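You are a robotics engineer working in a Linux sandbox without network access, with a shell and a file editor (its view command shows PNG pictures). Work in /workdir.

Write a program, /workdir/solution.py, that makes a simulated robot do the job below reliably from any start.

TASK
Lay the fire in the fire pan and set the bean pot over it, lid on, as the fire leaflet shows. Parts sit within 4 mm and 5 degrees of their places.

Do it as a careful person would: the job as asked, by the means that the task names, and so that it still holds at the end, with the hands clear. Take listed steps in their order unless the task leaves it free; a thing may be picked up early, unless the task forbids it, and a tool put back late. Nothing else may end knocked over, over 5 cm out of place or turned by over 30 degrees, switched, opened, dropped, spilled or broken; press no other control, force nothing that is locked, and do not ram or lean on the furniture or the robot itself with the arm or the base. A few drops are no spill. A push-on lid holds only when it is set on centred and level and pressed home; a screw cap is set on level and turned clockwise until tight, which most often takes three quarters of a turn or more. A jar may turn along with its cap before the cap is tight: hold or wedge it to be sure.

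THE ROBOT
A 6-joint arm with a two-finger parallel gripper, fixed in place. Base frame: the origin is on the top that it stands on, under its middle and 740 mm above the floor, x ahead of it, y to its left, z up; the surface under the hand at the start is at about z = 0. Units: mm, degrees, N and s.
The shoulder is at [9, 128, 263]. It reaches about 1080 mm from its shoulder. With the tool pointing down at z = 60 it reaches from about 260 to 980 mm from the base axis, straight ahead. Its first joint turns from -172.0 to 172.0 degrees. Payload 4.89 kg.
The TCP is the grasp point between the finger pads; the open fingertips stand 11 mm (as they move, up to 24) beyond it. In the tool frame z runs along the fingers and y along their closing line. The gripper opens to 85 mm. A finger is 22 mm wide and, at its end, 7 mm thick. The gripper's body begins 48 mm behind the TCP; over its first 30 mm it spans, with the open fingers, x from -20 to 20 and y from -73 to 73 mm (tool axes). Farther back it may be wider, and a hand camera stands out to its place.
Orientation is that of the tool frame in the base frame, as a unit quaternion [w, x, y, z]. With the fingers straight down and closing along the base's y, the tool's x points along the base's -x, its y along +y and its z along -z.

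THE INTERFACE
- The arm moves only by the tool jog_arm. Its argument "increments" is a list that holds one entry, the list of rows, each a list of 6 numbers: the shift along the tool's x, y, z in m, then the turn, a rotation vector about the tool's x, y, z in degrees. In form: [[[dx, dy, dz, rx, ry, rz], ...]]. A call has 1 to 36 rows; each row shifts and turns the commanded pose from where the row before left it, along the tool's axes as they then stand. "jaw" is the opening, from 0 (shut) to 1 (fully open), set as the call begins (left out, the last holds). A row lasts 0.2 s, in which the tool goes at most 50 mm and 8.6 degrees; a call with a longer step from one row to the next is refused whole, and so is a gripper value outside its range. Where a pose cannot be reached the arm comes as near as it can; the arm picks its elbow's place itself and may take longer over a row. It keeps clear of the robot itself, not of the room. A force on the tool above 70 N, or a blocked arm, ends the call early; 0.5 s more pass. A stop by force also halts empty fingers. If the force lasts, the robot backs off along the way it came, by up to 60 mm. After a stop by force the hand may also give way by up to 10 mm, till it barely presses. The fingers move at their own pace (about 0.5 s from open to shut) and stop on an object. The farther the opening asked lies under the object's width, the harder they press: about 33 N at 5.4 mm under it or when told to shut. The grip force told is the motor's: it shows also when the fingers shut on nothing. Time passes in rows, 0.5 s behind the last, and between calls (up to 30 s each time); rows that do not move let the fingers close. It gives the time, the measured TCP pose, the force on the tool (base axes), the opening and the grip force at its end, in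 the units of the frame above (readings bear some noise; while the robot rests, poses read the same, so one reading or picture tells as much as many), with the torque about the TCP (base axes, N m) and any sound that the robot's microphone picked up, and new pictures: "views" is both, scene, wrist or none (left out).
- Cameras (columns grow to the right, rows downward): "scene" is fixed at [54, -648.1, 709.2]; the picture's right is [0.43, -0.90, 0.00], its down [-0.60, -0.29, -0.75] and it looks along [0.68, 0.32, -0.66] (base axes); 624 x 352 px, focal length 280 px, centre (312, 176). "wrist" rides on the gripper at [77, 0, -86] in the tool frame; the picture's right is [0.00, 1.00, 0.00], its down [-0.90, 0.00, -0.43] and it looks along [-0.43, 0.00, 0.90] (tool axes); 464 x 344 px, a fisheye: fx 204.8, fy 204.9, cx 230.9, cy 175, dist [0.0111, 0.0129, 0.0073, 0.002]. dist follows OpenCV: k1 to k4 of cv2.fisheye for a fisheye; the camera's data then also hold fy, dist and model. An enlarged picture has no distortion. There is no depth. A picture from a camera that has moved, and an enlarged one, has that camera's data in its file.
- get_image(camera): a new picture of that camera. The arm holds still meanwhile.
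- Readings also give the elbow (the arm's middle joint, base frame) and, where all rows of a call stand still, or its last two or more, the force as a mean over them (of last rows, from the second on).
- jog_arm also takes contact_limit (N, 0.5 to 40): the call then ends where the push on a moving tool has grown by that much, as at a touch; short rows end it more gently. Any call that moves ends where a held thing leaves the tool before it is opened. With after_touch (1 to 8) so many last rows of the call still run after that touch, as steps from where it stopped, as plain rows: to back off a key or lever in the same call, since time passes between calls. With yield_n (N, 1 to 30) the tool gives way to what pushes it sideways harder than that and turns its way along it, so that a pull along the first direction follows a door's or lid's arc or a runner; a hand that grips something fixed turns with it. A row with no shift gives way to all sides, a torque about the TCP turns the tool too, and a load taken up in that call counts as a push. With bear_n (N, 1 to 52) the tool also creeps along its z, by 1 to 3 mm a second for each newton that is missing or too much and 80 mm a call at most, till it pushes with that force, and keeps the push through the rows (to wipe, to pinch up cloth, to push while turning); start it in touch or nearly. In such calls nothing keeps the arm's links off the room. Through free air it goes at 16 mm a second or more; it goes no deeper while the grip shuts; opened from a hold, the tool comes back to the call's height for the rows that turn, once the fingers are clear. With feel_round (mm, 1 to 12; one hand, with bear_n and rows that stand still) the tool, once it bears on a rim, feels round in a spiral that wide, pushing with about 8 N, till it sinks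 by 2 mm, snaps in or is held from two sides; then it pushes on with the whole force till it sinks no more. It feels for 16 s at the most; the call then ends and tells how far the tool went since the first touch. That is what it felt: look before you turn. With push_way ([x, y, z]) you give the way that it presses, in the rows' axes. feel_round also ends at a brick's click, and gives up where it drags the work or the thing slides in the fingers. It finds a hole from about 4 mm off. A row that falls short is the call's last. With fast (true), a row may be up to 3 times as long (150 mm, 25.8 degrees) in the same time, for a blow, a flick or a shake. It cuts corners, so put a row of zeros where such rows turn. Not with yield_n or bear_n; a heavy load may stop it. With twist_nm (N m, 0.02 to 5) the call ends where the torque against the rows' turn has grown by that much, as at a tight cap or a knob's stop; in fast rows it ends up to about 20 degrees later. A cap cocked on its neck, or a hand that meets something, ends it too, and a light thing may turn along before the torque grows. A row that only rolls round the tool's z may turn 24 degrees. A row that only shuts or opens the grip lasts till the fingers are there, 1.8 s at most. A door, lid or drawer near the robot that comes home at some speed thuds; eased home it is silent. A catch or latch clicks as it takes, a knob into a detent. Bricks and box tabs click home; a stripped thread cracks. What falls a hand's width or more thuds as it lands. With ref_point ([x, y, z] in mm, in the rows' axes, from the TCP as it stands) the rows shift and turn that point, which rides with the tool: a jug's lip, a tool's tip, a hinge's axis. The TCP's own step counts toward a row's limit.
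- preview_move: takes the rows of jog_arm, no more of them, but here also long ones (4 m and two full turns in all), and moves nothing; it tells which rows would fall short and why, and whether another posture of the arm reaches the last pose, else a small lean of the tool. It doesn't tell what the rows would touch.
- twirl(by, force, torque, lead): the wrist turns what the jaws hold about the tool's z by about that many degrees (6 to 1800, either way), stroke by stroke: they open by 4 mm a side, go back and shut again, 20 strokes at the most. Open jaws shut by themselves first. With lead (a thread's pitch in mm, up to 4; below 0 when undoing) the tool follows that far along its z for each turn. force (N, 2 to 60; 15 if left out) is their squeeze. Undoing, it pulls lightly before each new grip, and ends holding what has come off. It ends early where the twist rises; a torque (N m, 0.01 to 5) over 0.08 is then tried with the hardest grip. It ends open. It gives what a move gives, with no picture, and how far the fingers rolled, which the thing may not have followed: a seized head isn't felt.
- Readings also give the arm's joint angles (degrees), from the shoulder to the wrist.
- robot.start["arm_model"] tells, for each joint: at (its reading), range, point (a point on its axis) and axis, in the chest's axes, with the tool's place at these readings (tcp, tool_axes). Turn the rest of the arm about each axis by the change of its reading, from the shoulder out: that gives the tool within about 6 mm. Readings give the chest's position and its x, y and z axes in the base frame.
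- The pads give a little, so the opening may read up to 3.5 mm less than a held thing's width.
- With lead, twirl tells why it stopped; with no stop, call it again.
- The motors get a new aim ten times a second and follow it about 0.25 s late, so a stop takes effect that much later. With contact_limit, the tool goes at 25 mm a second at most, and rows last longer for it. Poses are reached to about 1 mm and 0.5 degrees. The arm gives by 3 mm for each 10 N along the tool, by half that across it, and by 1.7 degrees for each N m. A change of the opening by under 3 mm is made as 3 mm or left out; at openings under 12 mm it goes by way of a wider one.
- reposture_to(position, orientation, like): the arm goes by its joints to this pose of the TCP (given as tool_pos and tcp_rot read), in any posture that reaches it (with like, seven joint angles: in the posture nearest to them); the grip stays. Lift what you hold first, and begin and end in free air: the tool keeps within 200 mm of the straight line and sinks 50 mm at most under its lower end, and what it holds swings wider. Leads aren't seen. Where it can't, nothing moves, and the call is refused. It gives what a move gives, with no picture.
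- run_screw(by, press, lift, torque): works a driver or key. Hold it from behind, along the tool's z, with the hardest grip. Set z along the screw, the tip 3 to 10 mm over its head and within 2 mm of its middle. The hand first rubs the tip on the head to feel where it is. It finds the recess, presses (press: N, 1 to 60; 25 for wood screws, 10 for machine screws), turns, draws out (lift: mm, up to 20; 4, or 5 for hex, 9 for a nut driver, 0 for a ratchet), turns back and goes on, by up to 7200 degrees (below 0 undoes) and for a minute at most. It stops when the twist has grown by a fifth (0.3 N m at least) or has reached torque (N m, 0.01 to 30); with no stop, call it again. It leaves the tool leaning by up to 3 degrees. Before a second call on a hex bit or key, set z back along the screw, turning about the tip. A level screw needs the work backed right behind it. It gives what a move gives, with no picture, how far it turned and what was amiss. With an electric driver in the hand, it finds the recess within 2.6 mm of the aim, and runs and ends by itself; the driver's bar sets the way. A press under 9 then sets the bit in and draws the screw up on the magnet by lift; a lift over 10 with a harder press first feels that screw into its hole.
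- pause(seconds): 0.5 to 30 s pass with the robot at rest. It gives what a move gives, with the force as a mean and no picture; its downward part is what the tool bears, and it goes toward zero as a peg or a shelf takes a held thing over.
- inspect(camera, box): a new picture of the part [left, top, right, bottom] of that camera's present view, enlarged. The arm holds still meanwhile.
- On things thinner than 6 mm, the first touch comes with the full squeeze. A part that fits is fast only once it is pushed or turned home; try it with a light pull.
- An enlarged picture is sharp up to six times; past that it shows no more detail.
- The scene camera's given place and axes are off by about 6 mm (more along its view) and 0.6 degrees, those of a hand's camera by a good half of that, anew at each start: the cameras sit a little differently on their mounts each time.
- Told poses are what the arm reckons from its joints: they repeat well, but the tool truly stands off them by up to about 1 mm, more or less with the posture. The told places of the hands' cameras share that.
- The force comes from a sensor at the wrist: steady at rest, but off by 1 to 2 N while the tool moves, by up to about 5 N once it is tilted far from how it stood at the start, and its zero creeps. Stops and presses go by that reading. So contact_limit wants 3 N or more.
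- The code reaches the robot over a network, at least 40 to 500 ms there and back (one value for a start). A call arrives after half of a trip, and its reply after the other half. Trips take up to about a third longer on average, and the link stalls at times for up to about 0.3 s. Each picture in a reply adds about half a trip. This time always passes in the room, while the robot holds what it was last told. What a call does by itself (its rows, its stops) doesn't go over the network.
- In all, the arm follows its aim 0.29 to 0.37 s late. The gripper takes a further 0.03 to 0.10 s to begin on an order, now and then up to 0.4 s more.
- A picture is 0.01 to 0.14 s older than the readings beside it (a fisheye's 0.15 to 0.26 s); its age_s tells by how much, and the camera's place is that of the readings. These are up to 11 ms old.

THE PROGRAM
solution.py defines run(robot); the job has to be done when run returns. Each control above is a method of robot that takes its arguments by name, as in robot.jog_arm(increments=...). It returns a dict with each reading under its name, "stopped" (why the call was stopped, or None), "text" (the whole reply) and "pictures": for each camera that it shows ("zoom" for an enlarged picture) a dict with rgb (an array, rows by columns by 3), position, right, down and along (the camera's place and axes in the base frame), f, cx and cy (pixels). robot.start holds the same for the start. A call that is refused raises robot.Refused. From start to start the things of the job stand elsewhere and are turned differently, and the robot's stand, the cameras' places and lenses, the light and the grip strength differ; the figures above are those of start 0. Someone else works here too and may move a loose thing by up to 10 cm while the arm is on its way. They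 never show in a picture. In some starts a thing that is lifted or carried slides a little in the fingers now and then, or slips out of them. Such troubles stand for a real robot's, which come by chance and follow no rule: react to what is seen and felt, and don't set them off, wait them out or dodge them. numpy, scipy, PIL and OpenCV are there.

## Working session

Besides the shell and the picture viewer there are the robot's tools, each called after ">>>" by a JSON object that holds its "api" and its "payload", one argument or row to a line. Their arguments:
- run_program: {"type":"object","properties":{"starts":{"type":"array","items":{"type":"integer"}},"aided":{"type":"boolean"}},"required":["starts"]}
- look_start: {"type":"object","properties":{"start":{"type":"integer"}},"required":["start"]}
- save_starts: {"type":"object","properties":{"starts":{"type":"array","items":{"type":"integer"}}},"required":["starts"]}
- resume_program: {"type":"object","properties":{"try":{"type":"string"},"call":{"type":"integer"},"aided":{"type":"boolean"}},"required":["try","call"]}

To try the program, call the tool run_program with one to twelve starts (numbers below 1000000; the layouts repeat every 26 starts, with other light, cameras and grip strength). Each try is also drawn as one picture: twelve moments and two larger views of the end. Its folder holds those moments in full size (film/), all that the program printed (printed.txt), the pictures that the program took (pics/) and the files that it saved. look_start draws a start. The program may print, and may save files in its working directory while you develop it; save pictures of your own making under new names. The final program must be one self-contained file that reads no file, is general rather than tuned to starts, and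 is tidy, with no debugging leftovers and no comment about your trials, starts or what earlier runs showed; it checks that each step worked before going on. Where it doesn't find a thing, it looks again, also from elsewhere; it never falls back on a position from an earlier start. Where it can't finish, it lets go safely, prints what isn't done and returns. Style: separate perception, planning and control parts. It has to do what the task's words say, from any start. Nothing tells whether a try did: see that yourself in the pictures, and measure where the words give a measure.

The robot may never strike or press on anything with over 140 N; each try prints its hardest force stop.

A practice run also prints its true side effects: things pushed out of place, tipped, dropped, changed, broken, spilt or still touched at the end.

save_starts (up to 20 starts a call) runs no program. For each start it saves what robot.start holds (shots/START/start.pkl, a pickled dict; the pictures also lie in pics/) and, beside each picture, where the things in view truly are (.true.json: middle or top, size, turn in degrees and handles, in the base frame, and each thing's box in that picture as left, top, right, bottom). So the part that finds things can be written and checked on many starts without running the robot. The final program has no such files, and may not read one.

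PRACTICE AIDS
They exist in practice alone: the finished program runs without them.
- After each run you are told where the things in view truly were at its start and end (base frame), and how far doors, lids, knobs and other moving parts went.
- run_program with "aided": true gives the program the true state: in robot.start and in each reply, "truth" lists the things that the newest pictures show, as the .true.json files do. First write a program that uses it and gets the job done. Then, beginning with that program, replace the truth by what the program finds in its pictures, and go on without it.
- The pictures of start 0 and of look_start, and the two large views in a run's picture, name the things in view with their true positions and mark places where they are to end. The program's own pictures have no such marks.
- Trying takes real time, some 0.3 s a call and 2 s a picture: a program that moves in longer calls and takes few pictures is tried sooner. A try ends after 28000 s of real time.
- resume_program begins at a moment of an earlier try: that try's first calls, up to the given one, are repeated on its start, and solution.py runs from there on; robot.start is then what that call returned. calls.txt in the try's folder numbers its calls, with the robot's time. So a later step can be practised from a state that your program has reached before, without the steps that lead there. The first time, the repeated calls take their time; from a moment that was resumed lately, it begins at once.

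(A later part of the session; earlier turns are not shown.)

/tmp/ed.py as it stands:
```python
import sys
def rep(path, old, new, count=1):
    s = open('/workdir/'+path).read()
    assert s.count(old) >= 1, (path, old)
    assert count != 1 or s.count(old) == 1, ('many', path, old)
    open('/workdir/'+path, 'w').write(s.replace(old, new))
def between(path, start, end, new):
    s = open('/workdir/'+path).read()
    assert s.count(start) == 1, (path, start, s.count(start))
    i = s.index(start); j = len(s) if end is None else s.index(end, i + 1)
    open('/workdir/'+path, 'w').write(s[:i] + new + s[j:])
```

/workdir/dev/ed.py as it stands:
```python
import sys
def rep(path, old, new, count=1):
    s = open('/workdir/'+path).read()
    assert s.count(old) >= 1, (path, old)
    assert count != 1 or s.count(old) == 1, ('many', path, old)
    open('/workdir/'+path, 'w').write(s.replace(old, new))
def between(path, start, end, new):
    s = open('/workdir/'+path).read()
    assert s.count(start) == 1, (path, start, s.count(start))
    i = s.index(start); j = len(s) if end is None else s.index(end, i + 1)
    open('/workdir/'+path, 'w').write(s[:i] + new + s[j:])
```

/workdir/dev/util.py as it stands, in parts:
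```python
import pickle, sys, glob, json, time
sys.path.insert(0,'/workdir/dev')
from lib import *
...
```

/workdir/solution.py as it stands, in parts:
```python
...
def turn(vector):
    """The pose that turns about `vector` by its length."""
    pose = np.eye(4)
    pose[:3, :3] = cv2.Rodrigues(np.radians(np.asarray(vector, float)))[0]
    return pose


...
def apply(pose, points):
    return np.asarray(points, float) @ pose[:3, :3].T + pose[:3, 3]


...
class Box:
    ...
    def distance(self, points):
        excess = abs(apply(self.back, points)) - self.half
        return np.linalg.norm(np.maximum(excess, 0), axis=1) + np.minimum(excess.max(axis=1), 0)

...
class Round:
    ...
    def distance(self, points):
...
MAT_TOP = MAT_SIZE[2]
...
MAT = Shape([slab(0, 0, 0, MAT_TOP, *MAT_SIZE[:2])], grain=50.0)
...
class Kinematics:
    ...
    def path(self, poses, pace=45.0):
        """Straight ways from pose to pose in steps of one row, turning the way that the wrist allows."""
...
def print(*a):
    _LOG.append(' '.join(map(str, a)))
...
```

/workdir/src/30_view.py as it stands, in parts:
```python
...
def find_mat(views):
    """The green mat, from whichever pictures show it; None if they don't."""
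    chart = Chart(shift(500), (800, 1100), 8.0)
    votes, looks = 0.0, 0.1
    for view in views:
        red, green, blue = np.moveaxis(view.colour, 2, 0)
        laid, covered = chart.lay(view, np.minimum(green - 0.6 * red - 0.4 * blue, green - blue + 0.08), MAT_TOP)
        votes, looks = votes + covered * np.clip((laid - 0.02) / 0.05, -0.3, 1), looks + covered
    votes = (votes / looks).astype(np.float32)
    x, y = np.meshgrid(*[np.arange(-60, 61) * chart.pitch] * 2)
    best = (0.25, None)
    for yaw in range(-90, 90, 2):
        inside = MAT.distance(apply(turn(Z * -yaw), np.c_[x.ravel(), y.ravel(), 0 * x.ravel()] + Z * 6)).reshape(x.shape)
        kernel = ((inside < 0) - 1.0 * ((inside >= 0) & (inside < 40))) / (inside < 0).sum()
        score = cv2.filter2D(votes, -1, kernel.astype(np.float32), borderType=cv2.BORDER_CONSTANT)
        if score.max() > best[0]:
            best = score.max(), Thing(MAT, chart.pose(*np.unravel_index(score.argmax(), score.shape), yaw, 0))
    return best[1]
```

```bash
cd /workdir; cat src/38_scene.py
```

```text
def find_in_hand(held, view, others):
    """Where a held part sits in the fingers, in the tool frame, and how well the picture bears that out.

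    Most often it sits as it did; else it has slid or turned between the pads.
    """
    hand = view.hand.pose
    frame, guess = hand @ shift(z=PINCH_DEPTH), held.moved(hand)
    sag = np.array([1.0, 1.5, 1.5, 7.0, 2.0, 2.0]) * (held.shape in (RING, POT))
    tries = []
    for along, down, pitch in ((1, 0.7, 0.4), (4, 4, 7), (4, 3, 30), (14, 12, 24), (60, 1, 1)):
        spread = np.hypot(sag, (along, 0.9, down, 0.5, pitch, 0.4))
        start = search(guess, [view], others, spread, frame)
        thing = fit(start, [view], others, np.minimum(spread, 2), frame=frame)
        tries.append((thing, merit(thing, [view], others) - 0.05 * min(len(tries), 2)))
        if max(share for _, share in tries) > 0.82:
            break
    thing, share = best_of(tries)
    return thing.moved(inverse(hand)), share


class Scene:
    """What is known of the things on the table."""

    # In mm and degrees; the rest of the task's tolerance is left for errors of sight.
    WELL_LAID, STILL_IN_PLACE = (2.3, 2.5), (3.3, 4.0)
    LARGEST_FIRST = (GRATE, RING, POT, LID, STICK, STARTER, LEG)

    def __init__(self, mat, steps):
        self.mat, self.steps, self.pan = mat, steps, None
        self.fixtures, self.loose = [Thing(PEDESTAL, np.eye(4))], []
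        self.shunned = []       # spaces that the hand keeps out of
        self.traces = []        # parts as they lay before they were taken or lost from sight
        self.phantoms = []      # parts as they seemed to lie, where none could then be taken
        self.suspects = []      # things that the fixed camera has once failed to show

    @property
    def built(self):
        return [step.part for step in self.steps if step.part]

    @property
    def parts(self):
        return self.loose + self.built

    @property
    def open_steps(self):
        """The steps that may be done next."""
        undone = [step for step in self.steps if not step.part]
        return [step for step in undone if step.tier == undone[0].tier]

    def things(self, *without):
        return [thing for thing in [self.pan, *self.fixtures, *self.parts] if thing and thing not in without]

    def lacking(self, kind):
        """How many parts of a kind are neither laid nor known to lie about."""
        return sum(step.kind is kind for step in self.steps) - sum(part.shape is kind for part in self.parts)

    @property
    def any_lacking(self):
        return len(self.parts) < len(self.steps)

    def forget(self, part):
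        self.traces = [part, *(other for other in self.traces if other is not part)]
        self.loose = [other for other in self.loose if other is not part]
        for step in self.steps:
            step.part = None if step.part is part else step.part

    def dismiss(self, part):
        """Forget a part that isn't as it seemed, and be slower to find one there again."""
        self.phantoms.append(copy.copy(part))
        self.forget(part)

    def over_pan(self, points, margin=0.0):
        return abs(apply(inverse(self.pan.pose), points)[:, :2]).max(axis=1) < PAN.high[0] + margin

    def hindrances(self, step):
        """The parts that have to go before a step: those astray in the pan and those laid out of turn."""
        strays = [part for part in self.loose if self.over_pan(part.points, -2).any()]
        return strays + [later.part for later in self.steps
                         if later.part and later.tier > step.tier and later.kind is not LEG]

    def burdens(self, part):
        """The parts that lie on or over a part."""
        swept = np.vstack([part.points + Z * rise for rise in range(5, 40, 8)])
        return [other for other in self.parts
                if other is not part and other.middle[2] > part.middle[2] and other.nearest(swept, 1.0) < -1.5]

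    def find_pan(self, views):
        """Find the pan, or measure it anew. Where it has been moved, all that stands in it has gone along."""
        found = []
        if self.pan:
            pan = copy.copy(self.pan)
            found.append((pan, remeasure(pan, views, self.things(self.pan), gain=0.15)))
        if not any(share > 0.5 for _, share in found):
            found += detect(PAN, 1, views, self.fixtures, self.mat, least=0.3 if self.pan else 0.45)
        if found:
            seen, along = surest(found, [])[0], yaw_of(self.mat.pose)
            pose = level(*seen.position[:2], MAT_TOP, along + wrap(yaw_of(seen.pose) - along, 90))
            for part in self.built:
                part.pose = pose @ inverse(self.pan.pose) @ part.pose
            if not self.pan or gap(pose, self.pan.pose)[0] > 0.01:
                self.pan = Thing(PAN, pose)
        return self.pan

    def trace_mat(self, views):
        """Find the mat's edges closely, and keep clear of the leaflet that stands behind the pan."""
        for spread in ((70, 25, 0.1, 0.01, 0.01, 3), (10, 5, 0.1, 0.01, 0.01, 0.6)):
            self.mat = search(self.mat, views, self.things(), spread, self.mat.pose)
        self.mat = fit(self.mat, views, self.things(), (5, 5, 0.1, 0.01, 0.01, 1))
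        self.fixtures.append(Thing(MAT_BULK, self.mat.pose))
        x, y, _ = apply(inverse(self.mat.pose), self.pan.position)
        behind = shift(x) @ turn(Z * 180 * (y < 0)) @ shift(y=MAT_SIZE[1] / 2 + 35)
        self.shunned = [Thing(LEAFLET_SPACE, self.mat.pose @ behind)]

    def confirm(self, part, views):
        """Measure a loose part anew. Tells whether the last of the pictures still shows it there."""
        others = self.things(part)
        thing, share = resettle(part, views, others, 5.0, askew=True)
        if share < 0.85 and part.shape is not LEG:
            thing, share = best_of([(thing, share), locate(part.shape, part.pose, views, others, self.mat)])
        if len(views) > 1:
            thing, share = settle(part.shape, thing.pose, views[-1:], others, 3.0, known=True)
        if share < 0.6 or part.shape is STICK and support(thing, views[-1:], others, ends=True)[0] < 0.25:
            self.dismiss(part)
            return False
        part.pose = thing.pose
        return True

    def update(self, views):
        """Measure anew the parts that the pictures show, and look in them for all that lack or are in doubt."""
        self.find_pan(views)
        laid, present = [step for step in self.steps if step.part], self.parts
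        goals = [Thing(step.kind, self.goal(step)) for step in self.open_steps]
        for step in reversed(laid):
            if not self._stays(step, views):
                self.loose.append(step.part)
                step.part = None
        for (finder, sure), kind in itertools.product(((detect, 0.75), (rummage, 0.45)), self.LARGEST_FIRST):
            doubted = [part for part in self.loose
                       if part.shape is kind and remeasure(part, views, self.things(part), askew=True) < sure]
            if doubted or self.lacking(kind):
                guesses = [guess for guess in self.traces + goals if guess.shape is kind and guess not in self.parts]
                found = self._borne_out(doubted + guesses, views, present)
                for part in doubted:
                    self.forget(part)
                holders = sum(thing.shape is HOLDER for thing in self.fixtures)
                sought = LEG_IN_HOLDER if kind is LEG and finder is detect and holders < len(CORNERS) else kind
                found += finder(sought, self.lacking(kind), views, self.things(), self.mat)
                found = [(part, share - self._mistrust(part)) for part, share in found]
                for part in surest([pair for pair in found if pair[1] > 0.35], self.parts)[:self.lacking(kind)]:
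                    self._add(part, views)
        for step in self.steps:
            self._sort_out(step, self.STILL_IN_PLACE if step in laid else self.WELL_LAID)

    def _stays(self, step, views):
        """Measure a laid part anew; tells whether it is still in its place. A covered one shows less clearly."""
        part = step.part
        covered = any(other.middle[2] > part.middle[2] + 5 and other.nearest(part.points, 30.0) < 30
                      for other in self.built if other.shape is not LEG)
        share = remeasure(part, views, self.things(part), gain=0.2 if covered else 0.1)
        least = 0.22 if covered or part.shape is LEG else 0.56
        return share > least and self.in_place(step, part, self.STILL_IN_PLACE)

    def _borne_out(self, guesses, views, present):
        """Those guesses that the pictures bear out, as (thing, merit); less will do for what was `present`."""
        found = []
        for part in guesses:
            share = remeasure(part, views, self.things(part), askew=True, unseen=0.6 * (part in present))
            if share > (0.3 if part in present else 0.5):
                found.append((part, share + 0.06 * (part in present)))
        return found

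    def _mistrust(self, part):
        """What is taken off a find's merit: the leaflet's drawings and the stand's edges can look like a part."""
        at_stand = part.shape.colour == "wood" and np.hypot(*part.middle[:2]) < 230
        if at_stand or any(space.distance(part.middle[None]) < 25 for space in self.shunned):
            return 1.0
        return 0.17 * sum(phantom.shape is part.shape and np.linalg.norm(phantom.middle - part.middle) < 25
                          for phantom in self.phantoms)

    def _add(self, part, views):
        if part.shape is LEG_IN_HOLDER:
            self.fixtures.append(Thing(HOLDER, part.pose))
            part = Thing(LEG, part.pose)
        elif part.shape is LEG:
            part.pose = part.pose @ turn(Z * np.degrees(np.arctan2(part.pose[2, 1], part.pose[2, 0])))     # x upward
        self.loose.append(part)
        if part.shape is RING and tilt_of(part.pose) < 1 and abs(part.position[2] - MAT_TOP - REST_HEIGHT) < 1:
            rests = [Thing(RING_RESTS, part.pose @ quarter @ shift(z=-REST_HEIGHT)) for quarter in QUARTERS[:2]]
            self.fixtures.append(max(rests, key=lambda thing: support(thing, views, self.things())[0]))

    def _sort_out(self, step, limits):
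        """Count a step as done if one of the parts is in its place, and else as open."""
        if step.part:
            self.loose.append(step.part)
        step.part = next((part for part in self.loose
                          if part.shape is step.kind and self.in_place(step, part, limits)), None)
        self.loose = [part for part in self.loose if part is not step.part]

    def undisturbed(self, view, others):
        """Whether the fixed camera shows the pan and the laid parts still there, as far as it shows them."""
        def missing(thing):
            around, least = [*others, *self.things(thing)], 0.2 if thing.shape is LEG else 0.4
            return support(thing, [view], around)[1] >= 60 and merit(thing, [view], around) < least

        suspects = [thing for thing in [self.pan, *self.built] if thing not in self.suspects and missing(thing)]
        self.suspects += suspects
        return not suspects

    def goal(self, step):
        """Where a step's part belongs; the ring and the lid go by the parts that bear them."""
        goal, bearers = self.pan.pose @ step.place, self.bearers(step)
        if bearers and step.kind in (RING, LID):
            goal[:2, 3] = np.mean([apply(bearer.pose, Z * bearer.shape.high[2]) for bearer in bearers], axis=0)[:2]
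        return goal

    def bearers(self, step):
        """The things that a step's part has to fit into or over."""
        if step.kind is GRATE:
            return [self.pan]
        if step.kind is LEG:
            return [Thing(SOCKET, self.pan.pose @ step.place)]
        return [part for part in self.built if part.shape is {RING: LEG, LID: POT}.get(step.kind)]

    def check(self, step, part, view):
        """Measure a part that has just been set down; if it lies true, it counts as laid."""
        guess = level(*part.position[:2], self.goal(step)[2, 3], yaw_of(part.pose))
        seen, share = settle(step.kind, guess, [view], self.things(part), 4.0, known=True)
        if share < 0.75:
            seen, share = best_of([(seen, share), settle(step.kind, guess, [view], self.things(part), 12.0)])
        part.pose = seen.pose
        if share > 0.6:
            self._sort_out(step, self.WELL_LAID)
        return step.part is part

    def in_place(self, step, part, limits):
        error = inverse(self.goal(step)) @ part.pose
        spin = abs(wrap(yaw_of(error), step.kind.period)) if step.kind.period else 0.0
        return np.linalg.norm(error[:3, 3]) < limits[0] and max(spin, tilt_of(error)) < limits[1]

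    def drift(self, step, view, held):
        """How far beside their known places a step's bearers show in a picture."""
        total, weight = np.zeros(3), 8.0
        for bearer in self.bearers(step):
            others = [held, *self.things(bearer, self.pan)]
            seen = search(bearer, [view], others, (2.5, 2.5, 0.1, 0.01, 0.01, 0.01))
            seen = fit(seen, [view], others, (1.5, 1.5, 0.1, 0.01, 0.01, 0.01))
            share, count = support(seen, [view], others)
            if share > 0.5:
                total, weight = total + (seen.position - bearer.position) * share * count, weight + share * count
        return shift(*(total / max(weight - 8, 8))[:2])
```

```bash
cd /workdir; cat src/40_kin.py
```

```text
# ======================================================================================
# Planning
# ======================================================================================

DOWN = turn(Y * 180)
HOVER = 45.0        # how far back from a grip the hand looks, and lets off after it
SHOVE_OPENING = 50
TRAVEL_FLOOR = 75.0     # nothing is carried lower than this, in case a part has been moved unseen


class Kinematics:
    """Which poses the arm reaches in the posture that it starts in, and the ways between them."""

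    ELBOW_RANGE, WRIST_RADIUS, ROLL_LIMIT, LIMB_RADIUS = (14.0, 158.5), 200.0, 170.0, 60.0

    def __init__(self, start):
        model = start["arm_model"]
        points, axes = np.array(model["point"]), np.array(model["axis"])
        wrist = points[6] + axes[6] * ((points[5] - points[6]) @ axes[6])
        self.shoulder = points[0] + start["chest position"]
        self.upper, self.fore, self.link = (np.linalg.norm(np.cross(b - a, axes[1])) for a, b in
                                            ((points[1], points[3]), (points[3], points[4]), (points[4], wrist)))
        self.offset = (wrist - points[0]) @ axes[1]
        self.length = np.linalg.norm(model["tcp"] - wrist)

    def outward(self, point):
        return unit((point - self.shoulder) * (1, 1, 0))

    def _wrist(self, pose):
        """The wrist's middle from the shoulder, the elbow's axis and the direction of the wrist's link."""
        wrist = pose[:3, 3] - self.length * pose[:3, 2] - self.shoulder
        swing = np.arctan2(wrist[1], wrist[0]) - np.arcsin(min(1, self.offset / max(np.hypot(*wrist[:2]), 1e-6)))
        side = np.array([-np.sin(swing), np.cos(swing), 0])
        return wrist, side, unit(np.cross(pose[:3, 2], side))

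    def joints(self, pose):
        """The wrist's distance from the base axis, the elbow's bend and the hand's roll."""
        wrist, side, link = self._wrist(pose)
        span = np.linalg.norm(wrist - self.offset * side - self.link * link)
        bend = (span ** 2 - self.upper ** 2 - self.fore ** 2) / (2 * self.upper * self.fore)
        roll = np.arctan2(link @ pose[:3, 1], -link @ pose[:3, 0])
        return np.hypot(*wrist[:2]), np.degrees(np.arccos(np.clip(bend, -1, 1))), np.degrees(roll)

    def upper_arm(self, pose):
        side = self._wrist(pose)[1]
        return Thing(UPPER_ARM, level(*self.shoulder, np.degrees(np.arctan2(-side[0], side[1]))))

    def limbs(self, pose):
        """Points along the middle of the wrist's three housings."""
        wrist, side, link = self._wrist(pose)
        knee = wrist - self.link * link
        corners = np.array([wrist + 40 * pose[:3, 2], wrist, knee, knee - (self.offset + 20) * side])
        return self.shoulder + np.linspace(corners[:-1], corners[1:], 5).reshape(-1, 3)

    def body(self, pose, elbow):
        """The arm without the hand, roughly, as things that may hide something."""
        limbs = self.limbs(pose)
        balls = [Round(z - 70, z + 70, 70, at=(x, y)) for x, y, z in [*limbs[::2], *np.linspace(limbs[-1], elbow, 8)]]
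        return [self.upper_arm(pose), Thing(Shape(balls, grain=140.0), np.eye(4))]

    def leeway(self, pose):
        """How far the pose lies within the arm's limits, roughly in degrees; negative if it is out of reach."""
        radius, bend, roll = self.joints(pose)
        low, high = self.ELBOW_RANGE
        return min((radius - self.WRIST_RADIUS) / 2, bend - low, 2 * (high - bend), self.ROLL_LIMIT - abs(roll))

    def path(self, poses, pace=45.0):
        """Straight ways from pose to pose in steps of one row, turning the way that the wrist allows."""
        steps = []
        for a, b in zip(poses, poses[1:]):
            change = b @ inverse(a)
            yaw = yaw_of(change)
            lean = rotation_vector(change @ turn(Z * -yaw))
            yaw += 360 * round((self.joints(a)[2] - self.joints(b)[2] - yaw) / 360)
            offset = b[:3, 3] - a[:3, 3]
            swing = np.hypot(yaw, np.linalg.norm(lean))
            count = int(np.ceil(max(np.linalg.norm(offset) / pace, swing / 8.0) - 1e-3))
            for share in np.arange(1, count + 1) / max(count, 1):
                pose = turn(lean * share) @ turn(Z * yaw * share) @ a
                pose[:3, 3] = a[:3, 3] + offset * share
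                steps.append(pose)
        return steps or [poses[-1]]


@dataclass(frozen=True, eq=False)
class Grip:
    """The tool's pose in a part's frame, the part's width there, and the opening to come with."""
    pose: np.ndarray
    width: float
    opening: int
    cost: float
    grounded: bool = False      # the part is so flat that the fingertips have to feel for the mat

    def seated(self, pose):
        """How a part at `pose` in the tool frame sits once the pads have centred it and set it true to their faces."""
        pinch = shift(z=PINCH_DEPTH)
        slip = step_of(inverse(pinch) @ pose @ self.pose @ pinch) * (1, 0, 1, 0, 1, 0)
        return pinch @ nudge(slip) @ inverse(pinch) @ inverse(self.pose)


def _pinches(frame, width, floor, leans, plays=(10, 5), inset=8.0, cost=0.0, grounded=False):
    """Grips that close along the y of `frame`, `inset` mm behind the fingertips, which stay above `floor`."""
    for flip, lean, play in itertools.product((0, 180), sorted({*leans, *np.negative(leans)}), plays):
        dip = inset * np.cos(np.radians(lean)) + 11 * abs(np.sin(np.radians(lean)))
        pose = shift(z=max(0, floor + dip - frame[2, 3])) @ frame @ turn(Z * flip) @ DOWN @ turn(Y * lean)
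        yield Grip(pose @ shift(z=inset - finger_reach(width)), width, round(width + 2 * play),
                   cost + 0.2 * (plays[0] - play), grounded)


def _ring_pinches(raised_leans, flat_leans, cost=0.0):
    """Grips on the ring's rim: for when the fingertips can reach below it, and for when it lies flat."""
    for spin in _spins(90, 360):
        yield from _pinches(spin @ shift(y=42), 17.5, -5, raised_leans, (7, 4), cost=cost)
        yield from _pinches(spin @ shift(y=42), 17.5, 2, flat_leans, (7, 4), cost=cost + 12, grounded=True)


def _shaft_pinches(places, slants, cants=(0,)):
    """Grips on the shaft of a leg that lies or leans. With one that slants to its foot it can be stood up."""
    for along, cant, (floor, cost) in itertools.product(places, cants, ((-6, 6), (-3, 9))):
        for grip in _pinches(shift(along), 12, floor, slants, (8, 4, 2.5), cost=cost + abs(along) / 20 + abs(cant) / 8):
            yield replace(grip, pose=inverse(LYING) @ turn(X * cant) @ grip.pose)


def _spins(step, end=180):
    return [turn(Z * angle) for angle in range(0, end, step)]


@lru_cache(maxsize=None)
def grips(kind):
    """The grips that hold a part well enough to lay it."""
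    if kind is GRATE:
        sets = [_pinches(turn(Z * 90), 69.5, 2.5, (0, 10, 20), plays=(4,))]
    elif kind is STARTER:
        sets = [_pinches(spin @ shift(z=-3), STARTER_SIDE, -11, (0, 15, 30, 45), (10, 5, 3)) for spin in _spins(90)]
    elif kind is STICK:
        sets = [_pinches(shift(x), STICK_SIDE, -5.5, (0, 10, 20, 30, 40), (9, 5, 3), cost=abs(x) / 25)
                for x in (0, -16, 16, -32, 32, -40, 40)]
    elif kind is LEG:
        sets = [_pinches(spin @ shift(z=COLLAR_TOP - 2), 20, 0, (0, 15), (8, 5), inset=16) for spin in _spins(30)]
        sets.append(grip for grip in _shaft_pinches((0, 12, 24), (35, 45, 55)) if grip.pose[2, 2] < 0)
    elif kind is RING:
        sets = [_ring_pinches((0, 8, 16, 20, 24), (0, 10))]
    elif kind is POT:
        sets = [_pinches(spin @ shift(y=47.5), 4.5, 38, (0, 10, 20), plays=(7,)) for spin in _spins(15, 360)]
    else:
        sets = [_pinches(spin @ shift(z=KNOB_TOP - 8), 21.6, 18, (0, 15, 30, 40, 50)) for spin in _spins(15)]
    return [grip for each in sets for grip in each if Thing(kind, inverse(grip.pose)).nearest(
        hand_shape(grip.opening).points, 5.0) > 1]


@lru_cache(maxsize=None)
def makeshift_grips(kind):
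    """Also the shallow, canted and steeply leaning grips, which do for moving a part out of a tight spot."""
    if kind is RING:
        return [*grips(kind), *_ring_pinches((30, 36), (17, 24, 32, 40), cost=20)]
    if kind is LEG:
        return [*grips(kind), *_shaft_pinches((0, -18, 18, -36, -52), (0, 20, 40), (0, -15, 15, -30, 30))]
    if kind not in (STICK, STARTER):
        return grips(kind)
    half, found = kind.high[2], []
    frames = [shift(x) for x in (0, -25, 25, -50, 50)] if kind is STICK else _spins(90)
    for frame, cant, depth in itertools.product(frames, (0, -10, 10, -20, 20), (14.5, 11.5, 8, 4.5)):
        cost = abs(frame[0, 3]) / 25 + abs(cant) / 5 + 40 / depth
        for grip in _pinches(frame, 2 * half, half - depth, (0, 15, 30), (7, 4), cost=cost):
            pose = frame @ turn(X * cant) @ inverse(frame) @ grip.pose
            tips = apply(pose, [(0, side * half, finger_reach(2 * half)) for side in (-1, 1)])
            if tips[:, 2].max() < half - 4:
                found.append(Grip(pose, grip.width + abs(cant) / 10, grip.opening + abs(cant) // 3, grip.cost))
    return grips(kind) + found


class Planner:
    """Chooses grips, viewpoints and routes that keep the hand clear of all that is known."""

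    # Ways to climb from a pose: how far toward the middle of the arm's reach, and after what share of the rise.
    UP_FIRST, ASIDE_FIRST = [(0, 0), *itertools.product((40, 80, 120, 160, 200), (0.5, 0))], [(120, 0), (0, 0)]

    def __init__(self, kinematics, scene, eye):
        self.kinematics, self.scene, self.eye = kinematics, scene, eye
        self.mishaps = []       # poses of the tool at which something went wrong

    def distances(self, pose, opening, held=None, without=(), enough=20.0):
        """How near the hand, with what it holds, comes to the table, to the upper arm and to each thing."""
        points = apply(pose, hand_shape(round(opening)).points)
        if held:
            points = np.vstack([points, apply(pose, held.points)])
        limbs, girth = self.kinematics.limbs(pose), self.kinematics.LIMB_RADIUS
        gaps = [min(points[:, 2].min(), enough), self.kinematics.upper_arm(pose).nearest(points, enough)]
        for thing in [self.scene.mat, *self.scene.shunned, *self.scene.things(*without)]:
            near = points[points[:, 2] < thing.position[2] + thing.shape.radius + enough]
            gaps.append(min(thing.nearest(near, enough), thing.nearest(limbs, enough + girth) - girth))
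        return np.array(gaps)

    def _strain(self, pose):
        """The cost of working at a pose: for its lean, for the arm's limits and for what has gone wrong there."""
        leeway = min(self.kinematics.leeway(each) for each in (pose, pose @ shift(z=-HOVER), shift(z=20) @ pose))
        lean = 180 - tilt_of(pose)
        if leeway < 0 or lean > 62:
            return np.inf
        mishaps = sum((np.array(gap(pose, other)) < (12, 12)).all() for other in self.mishaps)
        return lean / 12 + max(0, 12 - leeway) / 4 + abs(self.kinematics.joints(pose)[2]) / 300 + 2 * mishaps

    def _crowding(self, pose, opening, without):
        """The cost of coming to a grip or leaving it with open fingers, for what stands close by."""
        gaps = 8.0
        for back in (0, HOVER / 2, HOVER):
            gaps = np.minimum(gaps, self.distances(pose @ shift(z=-back), opening, None, without, 8.0))
            if gaps.min() < 1:
                return np.inf
        return ((8 - gaps) ** 2).sum() / 12

    def _placings(self, kind, hold, goal):
        """The tool's poses that put a part at its goal, with their costs; `hold` is the tool in the part's frame."""
        angles = np.arange(0, 360, kind.period or 15) if tilt_of(goal) < 45 else [0]
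        poses = [goal @ turn(Z * angle) @ hold for angle in angles]
        return sorted(((self._strain(pose), pose) for pose in poses), key=lambda pair: pair[0])

    def placing(self, held, opening, goal, start):
        """The best pose of the tool for setting down what it holds, or None."""
        roll = self.kinematics.joints(start)[2]
        options = [(strain + min(self._crowding(pose, opening, ()), 30 + self._crowding(shift(z=4) @ pose, opening, ()))
                    + abs(self.kinematics.joints(pose)[2] - roll) / 200, pose)
                   for strain, pose in self._placings(held.shape, inverse(held.pose), goal) if strain < np.inf]
        cost, pose = min(options, key=lambda pair: pair[0], default=(np.inf, None))
        return pose if cost < np.inf else None

    def grip(self, part, goal, choice=grips, without=()):
        """The best grip with which the part can be both taken and set at its goal, or None."""
        best, without = (np.inf, None), [part, *without]
        options = [(grip.cost + self._strain(part.pose @ grip.pose), grip) for grip in choice(part.shape)]
        for cost, grip in sorted(options, key=lambda pair: pair[0]):
            if cost >= best[0]:
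                break
            cost += self._crowding(part.pose @ grip.pose, grip.opening, without)
            for strain, pose in self._placings(part.shape, grip.pose, goal) if cost < best[0] else []:
                if cost + strain < best[0] - 0.1:
                    total = cost + strain + self._crowding(pose, grip.opening, without)
                    best = min(best, (total, grip), key=lambda pair: pair[0])
        return best[1]

    def free_spots(self, part):
        """Places where a part can lie with room around it and be taken again, the nearest first."""
        scene, kind = self.scene, part.shape
        others = [thing for thing in scene.things(part) if thing.shape is not MAT_BULK]
        for rests in (thing for thing in scene.fixtures if thing.shape is RING_RESTS and kind is RING):
            spot = Thing(RING, rests.pose @ shift(z=REST_HEIGHT))
            if gap(spot.pose, part.pose)[0] > 6 and not any(overlap(spot, other) for other in others):
                yield spot.pose
        resting = shift(z=MAT_TOP + 8) @ LYING if kind is LEG else shift(z=MAT_TOP - kind.low[2])
        spots = [scene.mat.pose @ shift(x, y) @ quarter @ resting for x in range(-380, 381, 20)
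                 for y in range(-140, 141, 20) for quarter in QUARTERS[:4 if kind is LEG else 2]]
        spots = [spot for spot in spots if 330 < np.hypot(*(spot[:2, 3] - self.kinematics.shoulder[:2])) < 850]
        spots.sort(key=lambda spot: np.linalg.norm(spot[:3, 3] - part.position))
        for room, spot in itertools.product((32.0, 20.0, 8.0), spots):
            points = apply(spot, kind.points[::3])
            inside = (abs(apply(inverse(scene.mat.pose), points)[:, :2]) < MAT_SIZE[:2] / 2 - 10).all()
            if (inside and not scene.over_pan(points, 8).any()
                    and all(other.nearest(points, room) >= room for other in others)
                    and self.grip(Thing(kind, spot), spot, without=[part])):
                yield spot

    def shove(self, part, spot):
        """The tool's poses before and after one open finger pushes a block to where it can be gripped; or None."""
        half, opening, mat = part.shape.high[2], SHOVE_OPENING, self.scene.mat
        for length, spin in itertools.product((14, 18, 22, 26), _spins(90 if part.shape is STARTER else 180, 360)):
            frame = level(*part.position, yaw_of(part.pose)) @ spin
            moved = part.moved(shift(*frame[:3, 1] * length))
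            blocked = any(other.nearest(moved.points, 2.0) < 2 for other in self.scene.things(part))
            if blocked or unrest(moved, mat) > 1 or mat.distance(moved.position[None])[0] > 35:
                continue
            for depth, flip, cant in itertools.product((10, 7, 3.6, 1.8), (0, 180), (0, 8, 14, 20, 25)):
                tool = frame @ shift(0, -half - 3, half - depth) @ turn(X * cant) @ shift(y=opening / 2)
                tool = tool @ turn(Z * flip) @ DOWN @ shift(z=-finger_reach(opening))
                end = shift(*frame[:3, 1] * (length + 3)) @ tool
                if all(self._strain(pose) + self._crowding(pose, opening, [part]) < np.inf for pose in (tool, end)):
                    if self.grip(moved, spot, makeshift_grips, [part]):
                        return tool, end, moved.pose
                    break
        return None

    def viewpoint(self, points, attitudes, rays, distance, opening, without=()):
        """A pose from which the camera sees the points along one of the `rays` (tool axes), or None."""
        best, target = (0.0, None), (points.min(axis=0) + points.max(axis=0)) / 2
        for rank, (attitude, ray) in enumerate(itertools.product(attitudes, rays)):
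            pose = attitude.copy()
            pose[:3, 3] = target - pose[:3, :3] @ (self.eye + unit(np.array(ray)) * distance)
            if best[0] < 1 - 0.02 * rank and self.kinematics.leeway(pose) > 2:
                hidden = [thing.hides(apply(pose, self.eye), points) for thing in self.scene.things(*without)]
                merit = 1 - np.any(hidden, axis=0).mean() - 0.02 * rank
                if merit > best[0] and self.distances(pose, opening).min() > 15:
                    best = merit, pose
        return best[1]

    def overhead(self, target, yaw):
        """Attitudes of the tool for looking down at a place, the least leaning first."""
        across = np.cross(self.kinematics.outward(target), Z)
        return [turn(across * lean) @ turn(Z * yaw) @ DOWN for lean in (0, 12, -12, 24, -24, 36, -36)]

    def routes(self, start, goal, opening, held=None):
        """Lists of poses that lead from start to goal over all that stands between, the lowest first."""
        def room(pose):
            return self.distances(pose, opening, held).min()

        def free(poses, margin):
            return all(self.kinematics.leeway(pose) > -4 and room(pose) >= margin
                       for pose in self.kinematics.path(poses, 22.0))

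        def climb(end, height, detours):
            outward = self.kinematics.outward(end[:3, 3])
            outward *= np.sign(550 - (end[:3, 3] - self.kinematics.shoulder) @ outward)
            rise = max(0, height - end[2, 3])
            for aside, first in detours:
                poses = [shift(*outward * across + Z * rise * up) @ end
                         for across, up in ((0, 0), (0, first), (aside, first), (aside, 1))]
                if free(poses[-1:], 18.0) and free(poses, min(10.0, room(end) - 2)):
                    return poses

        def lowest(pose):
            points = hand_shape(round(opening)).points
            return apply(pose, np.vstack([points, held.points]) if held else points)[:, 2].min()

        near = gap(start, goal)[0] < 200 or min(lowest(start), lowest(goal)) > TRAVEL_FLOOR
        if near and free([start, goal], min(18.0, room(start) - 1, room(goal) - 1)):
            yield [goal]
        least = TRAVEL_FLOOR + max(pose[2, 3] - lowest(pose) for pose in (start, goal))
        for height, detours in itertools.product(np.arange(least, 460, 25), (self.UP_FIRST, self.ASIDE_FIRST)):
            up, down = climb(start, height, detours), climb(goal, height, detours)
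            if up and down and free([up[-1], down[-1]], 18.0):
                yield up[1:] + down[::-1]
```

```bash
cd /workdir; cat src/50_arm.py
```

```text
# ======================================================================================
# Control
# ======================================================================================

class Trouble(Exception):
    """A step went otherwise than planned."""


class NoWay(Trouble):
    """The hand can't be brought to a pose."""


class Disturbed(Trouble):
    """The pan, or something in it, is no longer where it was."""

    def __init__(self):
        super().__init__("the pan or a part in it has been moved")


class Dropped(Trouble):
    """The held part has left the fingers."""


class Arm:
    """Moves the tool through poses and keeps the readings."""

    FULL_OPENING, MOST_ROWS = 85.0, 36
    STICTION = np.repeat([0.5, 0.25], 3)

    def __init__(self, robot):
        self.robot, self.mounts = robot, {"wrist": np.eye(4), "scene": np.eye(4)}
        self.kinematics = Kinematics(robot.start)
        self._read(robot.start)
        self.aim = self.pose
        self.first_views = {camera: View(robot.start["pictures"][camera], self.hand, mount)
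                            for camera, mount in self.mounts.items()}
        self.eye = apply(inverse(self.pose), self.first_views["wrist"].eye)

    def _read(self, reply):
        w, x, y, z = reply["tcp_rot"]
        self.pose = shift(*reply["tool_pos"])
        self.pose[:3, :3] = Rotation.from_quat([x, y, z, w]).as_matrix()
        self.opening = float(np.clip(reply["grip_width"], 0, self.FULL_OPENING))
        self.reply = reply

    @property
    def hand(self):
        return Thing(hand_shape(round(self.opening)), self.pose)

    def _rows(self, poses):
        steps = [inverse(a) @ b for a, b in zip([self.aim, *poses], poses)]
        return [[[*map(float, step[:3, 3] / 1000), *map(float, rotation_vector(step))] for step in steps]]

    def follow(self, poses, **options):
        """Go through the poses, one row each. Tells whether the arm got to the last of them."""
        for first in range(0, len(poses), self.MOST_ROWS):
            part = poses[first:first + self.MOST_ROWS]
            self._read(self.robot.jog_arm(increments=self._rows(part), **options))
            if self.reply["stopped"] or "out of reach" in self.reply["text"]:
                on_row = "row's line" in self.reply["text"]
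                self.aim = self._stopping_point([self.aim, *part]) if on_row else self.pose
                if "left the tool" in self.reply["text"]:
                    raise Dropped("it slipped out of the fingers")
                return False
            self.aim = part[-1]
        return True

    def _stopping_point(self, poses):
        """The pose on the way through `poses` at which the arm has stopped, or its own if it has left that way."""
        best = (2.5, self.pose)
        for a, b in zip(poses, poses[1:]):
            whole, done = step_of(inverse(a) @ b), step_of(inverse(a) @ self.pose)
            done_of_row = whole * np.clip(whole @ done / max(whole @ whole, 1e-9), 0, 1)
            if np.linalg.norm(done - done_of_row) < best[0]:
                best = np.linalg.norm(done - done_of_row), a @ nudge(done_of_row)
        return best[1]

    def reaches(self, goals):
        """Whether the arm can follow a route."""
        poses = self.kinematics.path([self.aim, *goals])
        some = poses[::-(1 + len(poses) // self.MOST_ROWS)][::-1]
        return not self.robot.preview_move(increments=self._rows(some)).get("would fall short")

    def go(self, *goals, pace=45.0, **options):
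        return self.follow(self.kinematics.path([self.aim, *goals], pace), **options)

    def trued(self, goal):
        """The aim that brings the tool to a pose near its present one, for all that the arm sags."""
        error = step_of(inverse(self.aim) @ self.pose)
        return goal @ inverse(nudge(error - np.clip(error, -self.STICTION, self.STICTION)))

    def set_opening(self, opening):
        return self.follow([self.aim], jaw=opening / self.FULL_OPENING)

    def come_to_rest(self):
        """The hand's camera lags behind the readings, so its pictures are true only after a short rest."""
        self._read(self.robot.pause(seconds=0.5))

    def wide_view(self):
        self.come_to_rest()
        return View(self.robot.get_image(camera="wrist")["pictures"]["wrist"], self.hand, self.mounts["wrist"])

    def zoom(self, box, camera="wrist"):
        self.come_to_rest()
        picture = self.robot.inspect(camera=camera, box=[int(value) for value in box])["pictures"]["zoom"]
        return View(picture, self.hand, self.mounts[camera])

    def view(self, points, camera="wrist", margin=10.0):
        """A picture that is enlarged as far as it still takes in the points."""
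        wide = self.first_views[camera]
        if camera == "wrist":
            points = apply(wide.hand.pose @ inverse(self.pose), points)
        height, width = wide.colour.shape[:2]
        pixels = np.clip(wide.project(points), 0, (width, height))
        low, high = pixels.min(axis=0) - margin, pixels.max(axis=0) + margin
        if camera == "wrist" and (high - low).max() > 300:
            return self.wide_view()
        half = np.clip((high - low).max() / 2, 38, 125)
        middle = np.clip((low + high) / 2, half, (width - half, height - half))
        return self.zoom([*(middle - half), *(middle + half)], camera)
```

```bash
cd /workdir; cat src/55_job.py
```

```text
class Builder:
    """Carries out the leaflet's steps, checking each one."""

    SURVEY_BOX, SURVEY_RAY = (106, 0, 356, 250), (-0.09, 0, 1)
    MOST_ACTIONS, MOST_TROUBLES_IN_A_ROW = 150, 9
    PROBES = [(0, 0), (0, 0), *[(radius * np.cos(angle), radius * np.sin(angle))
                                for radius in (1.8, 2.8) for angle in np.radians((0, 180, 90, 270)) + radius - 1.8]]

    def __init__(self, robot):
        self.robot, self.arm, self.steps = robot, Arm(robot), leaflet_steps()
        self.scene = self.planner = None
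        self.held = self.grip = None    # the part in the hand, in the tool frame, and the grip on it
        self.pick = self.origin = None  # the poses of the tool and of the part at the last grip
        self.focus = None               # where the work is going on
        self.unsure = False             # whether things may lie otherwise there than is known

    # ---- moving and looking

    def move(self, goal, opening=None):
        """Take the hand to a pose, over whatever is in the way; the fingers change on the way if there is room."""
        arm, planner = self.arm, self.planner
        change = opening is not None and abs(opening - arm.opening) > 1
        early = change and planner.distances(arm.aim, opening).min() > 4
        routes = planner.routes(arm.aim, goal, max(arm.opening, opening * early if change else 0), self.held)
        route = next(filter(arm.reaches, itertools.islice(routes, 8)), None)
        if route is None:
            planner.mishaps.append(goal)
            raise NoWay("there is no clear way for the hand")
        options = {"jaw": opening / arm.FULL_OPENING} if early else {}
        if not arm.go(*route, pace=35.0 if self.held else 45.0, **options):
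            raise Trouble("the arm stopped on its way")
        if change and not early:
            arm.set_opening(opening)

    def move_to_look(self, pose, opening=Arm.FULL_OPENING):
        """Tells whether the camera could be brought to a viewpoint."""
        try:
            if pose is not None:
                self.move(pose, opening)
        except NoWay:
            return False
        return pose is not None

    def look_down(self, target, distance, attitudes, ray=SURVEY_RAY):
        """Bring the camera over a place; tells whether that could be done."""
        return self.move_to_look(self.planner.viewpoint(
            target[None], attitudes, [ray], distance, Arm.FULL_OPENING, self.scene.things(self.scene.fixtures[0])))

    def sweep(self, aside=-20.0, distance=400.0, spin=0.0):
        """Pictures from above, all along the mat."""
        frame = self.scene.mat.pose
        targets = apply(frame, [(x, aside, MAT_TOP) for x in (-280, -90, 100, 290)])
        return [self.arm.zoom(self.SURVEY_BOX) for target in targets
                if self.look_down(target, distance, self.planner.overhead(target, yaw_of(frame) + spin))]

    def study(self, place):
        """Pictures of a place and its surroundings from four sides."""
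        target, views = np.array([*place[:2], 50.0]), []
        around = target + 150 * np.array([X, Y, -X, -Y])
        for spin, side in ((0, 1), (0, -1), (90, -1), (90, 1)):
            attitudes = self.planner.overhead(target, yaw_of(self.scene.mat.pose) + spin)
            if self.look_down(target, 370, attitudes, (-0.1, 0.4 * side, 1)):
                views.append(self.arm.view(around))
        return views

    def side_view(self):
        """A picture of the pan and of what stands in it, from the fixed camera."""
        pan = self.scene.pan
        return self.arm.view(np.vstack([pan.points, pan.position + Z * 220]), "scene", 6.0)

    def undisturbed(self):
        arm, view = self.arm, self.side_view()
        held = [self.held.moved(arm.pose)] if self.held else []
        return self.scene.undisturbed(view, held + arm.kinematics.body(arm.pose, arm.reply["elbow"]))

    def find_workplace(self):
        """Find the mat in the first pictures, or else by looking around."""
        arm = self.arm
        views = list(arm.first_views.values())
        for bearing in (0, -45, 45, None):
            mat = find_mat(views)
            if mat:
                self.scene = Scene(mat, self.steps)
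                self.planner = Planner(arm.kinematics, self.scene, arm.eye)
                return
            if bearing is not None:
                arm.go(turn(Z * bearing) @ shift(550, 0, 450) @ DOWN)
                views.append(arm.wide_view())
        raise Trouble("the mat is nowhere to be seen")

    def survey(self):
        """Find the pan, true the cameras on it, and find the parts."""
        scene = self.scene
        for aside, spin in ((-20, 0), (60, 30), (-60, -30)):
            views = self.sweep(aside, spin=spin)
            if scene.find_pan(views):
                break
        else:
            raise Trouble("the pan is nowhere to be seen")
        middle, along = scene.pan.position + Z * PAN_RIM, turn(Z * yaw_of(scene.pan.pose))
        close = [self.arm.zoom(self.SURVEY_BOX)
                 for spin, lean, distance in ((0, -22, 290), (-120, 0, 190), (0, 0, 190), (120, 0, 190))
                 if self.look_down(middle, distance, [along @ turn(Y * lean) @ turn(Z * spin) @ DOWN])]
        calibrate(scene.pan, [view for view in close + views if view.shows(scene.pan.points).mean() > 0.5])
        scene.trace_mat(views)
        scene.update(views + close[:1])
        if scene.any_lacking:
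            scene.update(self.sweep(40, 360, 25))
        align(self.side_view(), [scene.pan, *scene.parts])

    def look_around(self):
        """See how things lie where the work was going on; look for lost parts in the pan and then everywhere."""
        scene = self.scene
        scene.update(self.study(self.focus))
        if scene.any_lacking and np.linalg.norm((self.focus - scene.pan.position)[:2]) > 60:
            scene.update(self.study(scene.pan.position))
        for aside, distance, spin in ((-20, 400, 0), (50, 360, 30), (-80, 360, -30)):
            if scene.any_lacking:
                scene.update(self.sweep(aside, distance, spin))
        self.unsure = False

    # ---- taking a part

    def confirm(self, part, views):
        if not self.scene.confirm(part, views):
            raise Trouble("it is no longer where it was")

    def examine(self, part, attitudes, opening):
        """Measure a part from close by and somewhat aside; gives the pictures taken."""
        self.focus = part.middle
        rays = [(x, y, 1) for x in (-0.15, -0.4, 0.1) for y in (0.45, -0.45)] + [(-0.15, 0, 1)]
        pose = self.planner.viewpoint(part.points[::7], attitudes, rays, 190 + part.shape.radius, opening, [part])
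        if not self.move_to_look(pose, opening):
            return []
        views = [self.arm.view(part.points)]
        self.confirm(part, views)
        return views

    def take(self, part, grip):
        """Grip a part and lift it; gives False if a close look shows that the grip has to be chosen anew."""
        arm = self.arm
        views = self.examine(part, [part.pose @ grip.pose], grip.opening)
        self.pick = part.pose @ grip.pose
        self.move(self.pick @ shift(z=-HOVER), grip.opening)
        self.confirm(part, [*views, arm.view(part.points)])
        self.pick = part.pose @ grip.pose
        if self.planner.distances(self.pick, grip.opening, without=[part]).min() < -0.5:
            return False
        hover, target = arm.trued(self.pick @ shift(z=-HOVER)), arm.trued(self.pick)
        if not arm.go(hover, target, pace=5.0, contact_limit=6.0) and gap(arm.pose, self.pick)[0] > 3:
            arm.go(hover)
            raise Trouble("the fingers met something on their way to it")
        if grip.grounded:
            arm.go(shift(z=-6) @ arm.aim, pace=1.0, contact_limit=3.0)
            arm.go(shift(z=0.7) @ arm.aim)
        hold, self.pick = grip.seated(inverse(arm.pose) @ part.pose), arm.aim
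        arm.set_opening(0)
        closed_well = abs(arm.opening - grip.width) < min(4, grip.width / 2)
        if not (closed_well and self.undisturbed()):
            arm.set_opening(grip.opening)
            arm.go(hover)
            raise Disturbed() if closed_well else Trouble("the fingers did not close on it as they should")
        self.scene.forget(part)
        self.held, self.grip, self.origin = Thing(part.shape, hold), grip, part.pose
        if not arm.go(shift(z=part.shape.entry + 12) @ arm.aim, pace=10.0) and arm.reply["stopped"]:
            raise Trouble("it did not lift")
        return True

    def shove(self, part, start, end, result):
        """Push a part with one finger, which first feels for the mat so as to pass just over it."""
        arm = self.arm
        self.move(start @ shift(z=-HOVER), SHOVE_OPENING)
        arm.go(arm.trued(shift(z=4) @ start), pace=5.0, contact_limit=6.0)
        arm.go(arm.trued(shift(z=-3) @ start), pace=1.0, contact_limit=3.0)
        if arm.pose[2, 3] < start[2, 3] + 2:
            clear = shift(z=0.7) @ arm.aim
            arm.go(clear, end @ inverse(start) @ clear, pace=3.0, contact_limit=8.0)
            part.pose = result
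        arm.go(shift(z=HOVER) @ arm.aim, pace=12.0)
        self.focus, self.unsure = part.middle, True

    def clear(self, parts):
        """Move one of these parts to a better place, or else one that lies on or next to them."""
        scene, planner = self.scene, self.planner
        near = [other for other in scene.loose if other not in parts
                and any(other.nearest(part.points, 30.0) < 30 for part in parts)]
        for group in (parts, near):
            free = sorted((part for part in group if not scene.burdens(part)), key=lambda part: -part.middle[2])
            spots = [(part, spot) for part in free for spot in itertools.islice(planner.free_spots(part), 3)]
            for part, spot in spots:
                if grip := planner.grip(part, spot, makeshift_grips):
                    return self.take(part, grip) and self.set_aside(spot)
            for part, spot in spots[::3]:
                if part.shape in (STICK, STARTER) and (plan := planner.shove(part, spot)):
                    return self.shove(part, *plan)
        self.focus = parts[0].middle
        if parts[0] in scene.loose:
            scene.dismiss(parts[0])
        raise Trouble("no grip on it is free")

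    # ---- setting it down

    def sight(self, step):
        """Measure the held part and its place in one picture; gives the place."""
        arm, scene = self.arm, self.scene
        if arm.opening < self.grip.width / 3:
            raise Dropped("the fingers have shut on nothing")
        goal = scene.goal(step)
        view = arm.view(np.vstack([self.held.moved(arm.pose).points, apply(goal, step.kind.points)]))
        held, share = find_in_hand(self.held, view, scene.things())
        if share < 0.35:
            raise Trouble("it can't be made out in the fingers")
        self.held = held
        return scene.drift(step, view, held.moved(arm.pose)) @ goal

    def lower(self, place, beyond):
        """Go down until the held part touches; tells how far over `place` the tool then is."""
        arm = self.arm
        arm.go(shift(z=-beyond) @ arm.trued(place), pace=1.5, contact_limit=4.0)
        return arm.pose[2, 3] - place[2, 3]

    def release(self):
        """Let go and draw back; gives the part as it was left."""
        arm = self.arm
        part, self.held = self.held.moved(arm.pose), None
        self.scene.loose.append(part)
        arm.set_opening(self.grip.opening)
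        arm.go(arm.aim @ shift(z=-HOVER), pace=12.0)
        return part

    def approach(self, goal, height):
        """Bring the held part over a goal; gives the turn about the goal's z at which it will lie there."""
        place = self.planner.placing(self.held, self.grip.opening, goal, self.arm.aim)
        if place is None:
            raise Trouble("there is no room for the hand at its place")
        self.move(shift(z=height) @ place)
        self.focus = goal[:3, 3]
        return inverse(goal) @ place @ self.held.pose

    def set_aside(self, spot):
        spin = self.approach(spot, 15)
        for _ in range(3):      # a swinging load can pass for a touch
            self.arm.come_to_rest()
            if self.lower(spot @ spin @ inverse(self.held.pose), 12) < 5:
                break
        self.release().pose = spot @ spin

    def put_back(self):
        """Return the held part to where it was taken from."""
        arm = self.arm
        self.move(shift(z=self.held.shape.entry + 12) @ self.pick)
        arm.go(shift(z=-4) @ self.pick, pace=2.5, contact_limit=4.0)
        self.release().pose = self.origin

    def line_up(self, step):
        """Bring the held part over its place, again if it has shifted in the fingers; gives its pose for there."""
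        for _ in range(3):
            held, spin = self.held, self.approach(self.scene.goal(step), step.kind.entry + 25)
            if not self.undisturbed():
                raise Disturbed()
            goal = self.sight(step)
            if (np.array(gap(held.pose, self.held.pose)) < (12, 7)).all():
                return goal, spin
        raise Trouble("it does not keep still in the fingers")

    def lay(self, step):
        """Set the held part in its place. One that does not go in is lifted and tried again, a little aside."""
        arm, entry = self.arm, step.kind.entry
        goal, spin = self.line_up(step)
        for probe in self.PROBES if entry else self.PROBES[:1]:
            arm.go(arm.trued(shift(z=entry + 9) @ goal @ spin @ inverse(self.held.pose)), pace=8.0, contact_limit=10.0)
            goal = self.sight(step)
            place = shift(*probe) @ goal @ spin @ inverse(self.held.pose)
            arm.go(arm.trued(shift(z=entry + 4) @ place), pace=8.0, contact_limit=10.0)
            proud = self.lower(place, 6)
            if proud < (3 + entry / 10 if entry else 9):
                break
            arm.go(shift(z=entry + 9 - min(proud, entry)) @ arm.aim, pace=5.0)
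        else:
            raise Trouble("it does not go into its place")
        aside = (place - arm.pose)[:2, 3]
        if not entry and np.linalg.norm(aside) > 1.2:
            arm.go(shift(z=4) @ arm.aim, shift(*aside, 4) @ arm.aim, pace=4.0)
            arm.go(shift(z=-10) @ arm.aim, pace=1.5, contact_limit=4.0)
        part = self.release()
        if not self.scene.check(step, part, arm.view(part.points)):
            raise Trouble("it does not lie true")

    # ---- the whole job

    def advance(self, steps):
        """Do one of the open steps, or first clear away one thing that hinders them."""
        scene = self.scene
        wanted = [part for part in scene.loose if part.shape is steps[0].kind]
        hindrances = scene.hindrances(steps[0])
        if len(hindrances) == 1 and hindrances[0] in wanted:
            wanted = hindrances
        elif hindrances:
            return self.clear(hindrances)
        if not wanted:
            raise Trouble("it is nowhere to be seen")
        wanted = sorted(wanted, key=lambda part: gap(part.pose, scene.pan.pose)[0])
        for step, part in itertools.product(steps, wanted):
            if not scene.burdens(part) and (grip := self.planner.grip(part, scene.goal(step))):
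                return self.take(part, grip) and self.lay(step)
        self.clear(wanted)

    def all_in_place(self):
        """Look the finished work over, the last time with the hand drawn well clear."""
        scene = self.scene
        self.focus = scene.pan.position
        views = self.study(self.focus)
        self.arm.go(shift(z=40) @ self.arm.aim)
        scene.update(views)
        self.unsure = not self.undisturbed()
        return not (scene.open_steps or self.unsure)

    def take_note(self, trouble):
        self.unsure = True
        if isinstance(trouble, Disturbed):
            self.focus = self.scene.pan.position
        elif self.pick is not None:
            self.planner.mishaps.append(self.pick)
        if isinstance(trouble, Dropped):
            self.focus, self.held = self.arm.pose[:3, 3], None

    def build(self):
        """Work until all is in place. Raises the last trouble if the work doesn't get on."""
        self.find_workplace()
        self.survey()
        self.focus, troubles, most_laid = self.scene.pan.position, 0, 0
        for _ in range(self.MOST_ACTIONS):
            try:
                if self.held:
                    self.put_back()
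                elif self.unsure:
                    self.look_around()
                elif self.scene.open_steps:
                    self.advance(self.scene.open_steps)
                elif self.all_in_place():
                    return
            except (Trouble, self.robot.Refused) as trouble:
                self.take_note(trouble)
                troubles += 1
                if troubles >= self.MOST_TROUBLES_IN_A_ROW:
                    raise
            if len(self.scene.built) > most_laid:
                troubles, most_laid = 0, len(self.scene.built)
        raise Trouble("the work does not get on")

    def let_go(self):
        """Set down whatever is held, straight below, and draw the hand back."""
        arm = self.arm
        with contextlib.suppress(Trouble, self.robot.Refused):
            if self.held:
                drop = self.held.moved(arm.pose).points[:, 2].min()
                arm.go(shift(z=-drop) @ arm.aim, pace=5.0, contact_limit=4.0)
                self.release()
            arm.go(shift(z=60) @ arm.aim, contact_limit=10.0)


def run(robot):
    builder = Builder(robot)
    try:
        builder.build()
    except (Trouble, robot.Refused) as trouble:
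        builder.let_go()
        undone = [step.name for step in builder.steps if not step.part]
        print(f"Stopped: {trouble}. Not done: {', '.join(undone) or 'the last check'}.")
    else:
        print("The fire is laid and the pot stands over it, lid on.")
```

```bash
cd /workdir; cat src/[1-5]*.py > solution.py; awk 'length>120{print FILENAME":"FNR": "length}' src/*.py; python -m pyflakes solution.py 2>&1 | head; python - <<'E'
import ast,re,collections
s=open('solution.py').read()
t=ast.parse(s)
names=set()
for n in ast.walk(t):
    if isinstance(n,(ast.FunctionDef,ast.ClassDef)): names.add(n.name)
    if isinstance(n,ast.Name) and isinstance(n.ctx,ast.Store): names.add(n.id)
    if isinstance(n,ast.Attribute) and isinstance(n.ctx,ast.Store): names.add(n.attr)
    if isinstance(n,ast.alias): names.add(n.name)
    if isinstance(n,ast.arg): names.add(n.arg)
for n in sorted(names):
    c=len(re.findall(r'\b'+re.escape(n)+r'\b',s))
    if c<2: print('unused?',n)
E
grep -n "open(\|pickle\|truth\|imwrite\|print(" solution.py
```

```text
src/30_view.py:312: 121
python3.13: No module named pyflakes
unused? numpy
2077:        print(f"Stopped: {trouble}. Not done: {', '.join(undone) or 'the last check'}.")
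2079:        print("The fire is laid and the pot stands over it, lid on.")
```

```bash
cd /workdir; python - <<'E'
import sys
sys.path.insert(0,'/workdir/dev')
from ed import *
rep('src/30_view.py', """    x, y = np.meshgrid(*[np.arange(-60, 61) * chart.pitch] * 2)
    best = (0.25, None)
    for yaw in range(-90, 90, 2):
        inside = MAT.distance(apply(turn(Z * -yaw), np.c_[x.ravel(), y.ravel(), 0 * x.ravel()] + Z * 6)).reshape(x.shape)
""", """    x, y = np.meshgrid(*[np.arange(-60, 61) * chart.pitch] * 2)
    grid, best = np.c_[x.ravel(), y.ravel(), np.full(x.size, MAT_TOP / 2)], (0.25, None)
    for yaw in range(-90, 90, 2):
        inside = MAT.distance(apply(turn(Z * -yaw), grid)).reshape(x.shape)
""")
E
cat src/[1-5]*.py > solution.py; awk 'length>120{print FILENAME":"FNR": "length}' solution.py; python -c "import solution"; rm -rf bak/src_033; cp -r src bak/src_033; cp solution.py bak/solution_033.py; wc solution.py
```

```text
  2079  12759 104781 solution.py
```

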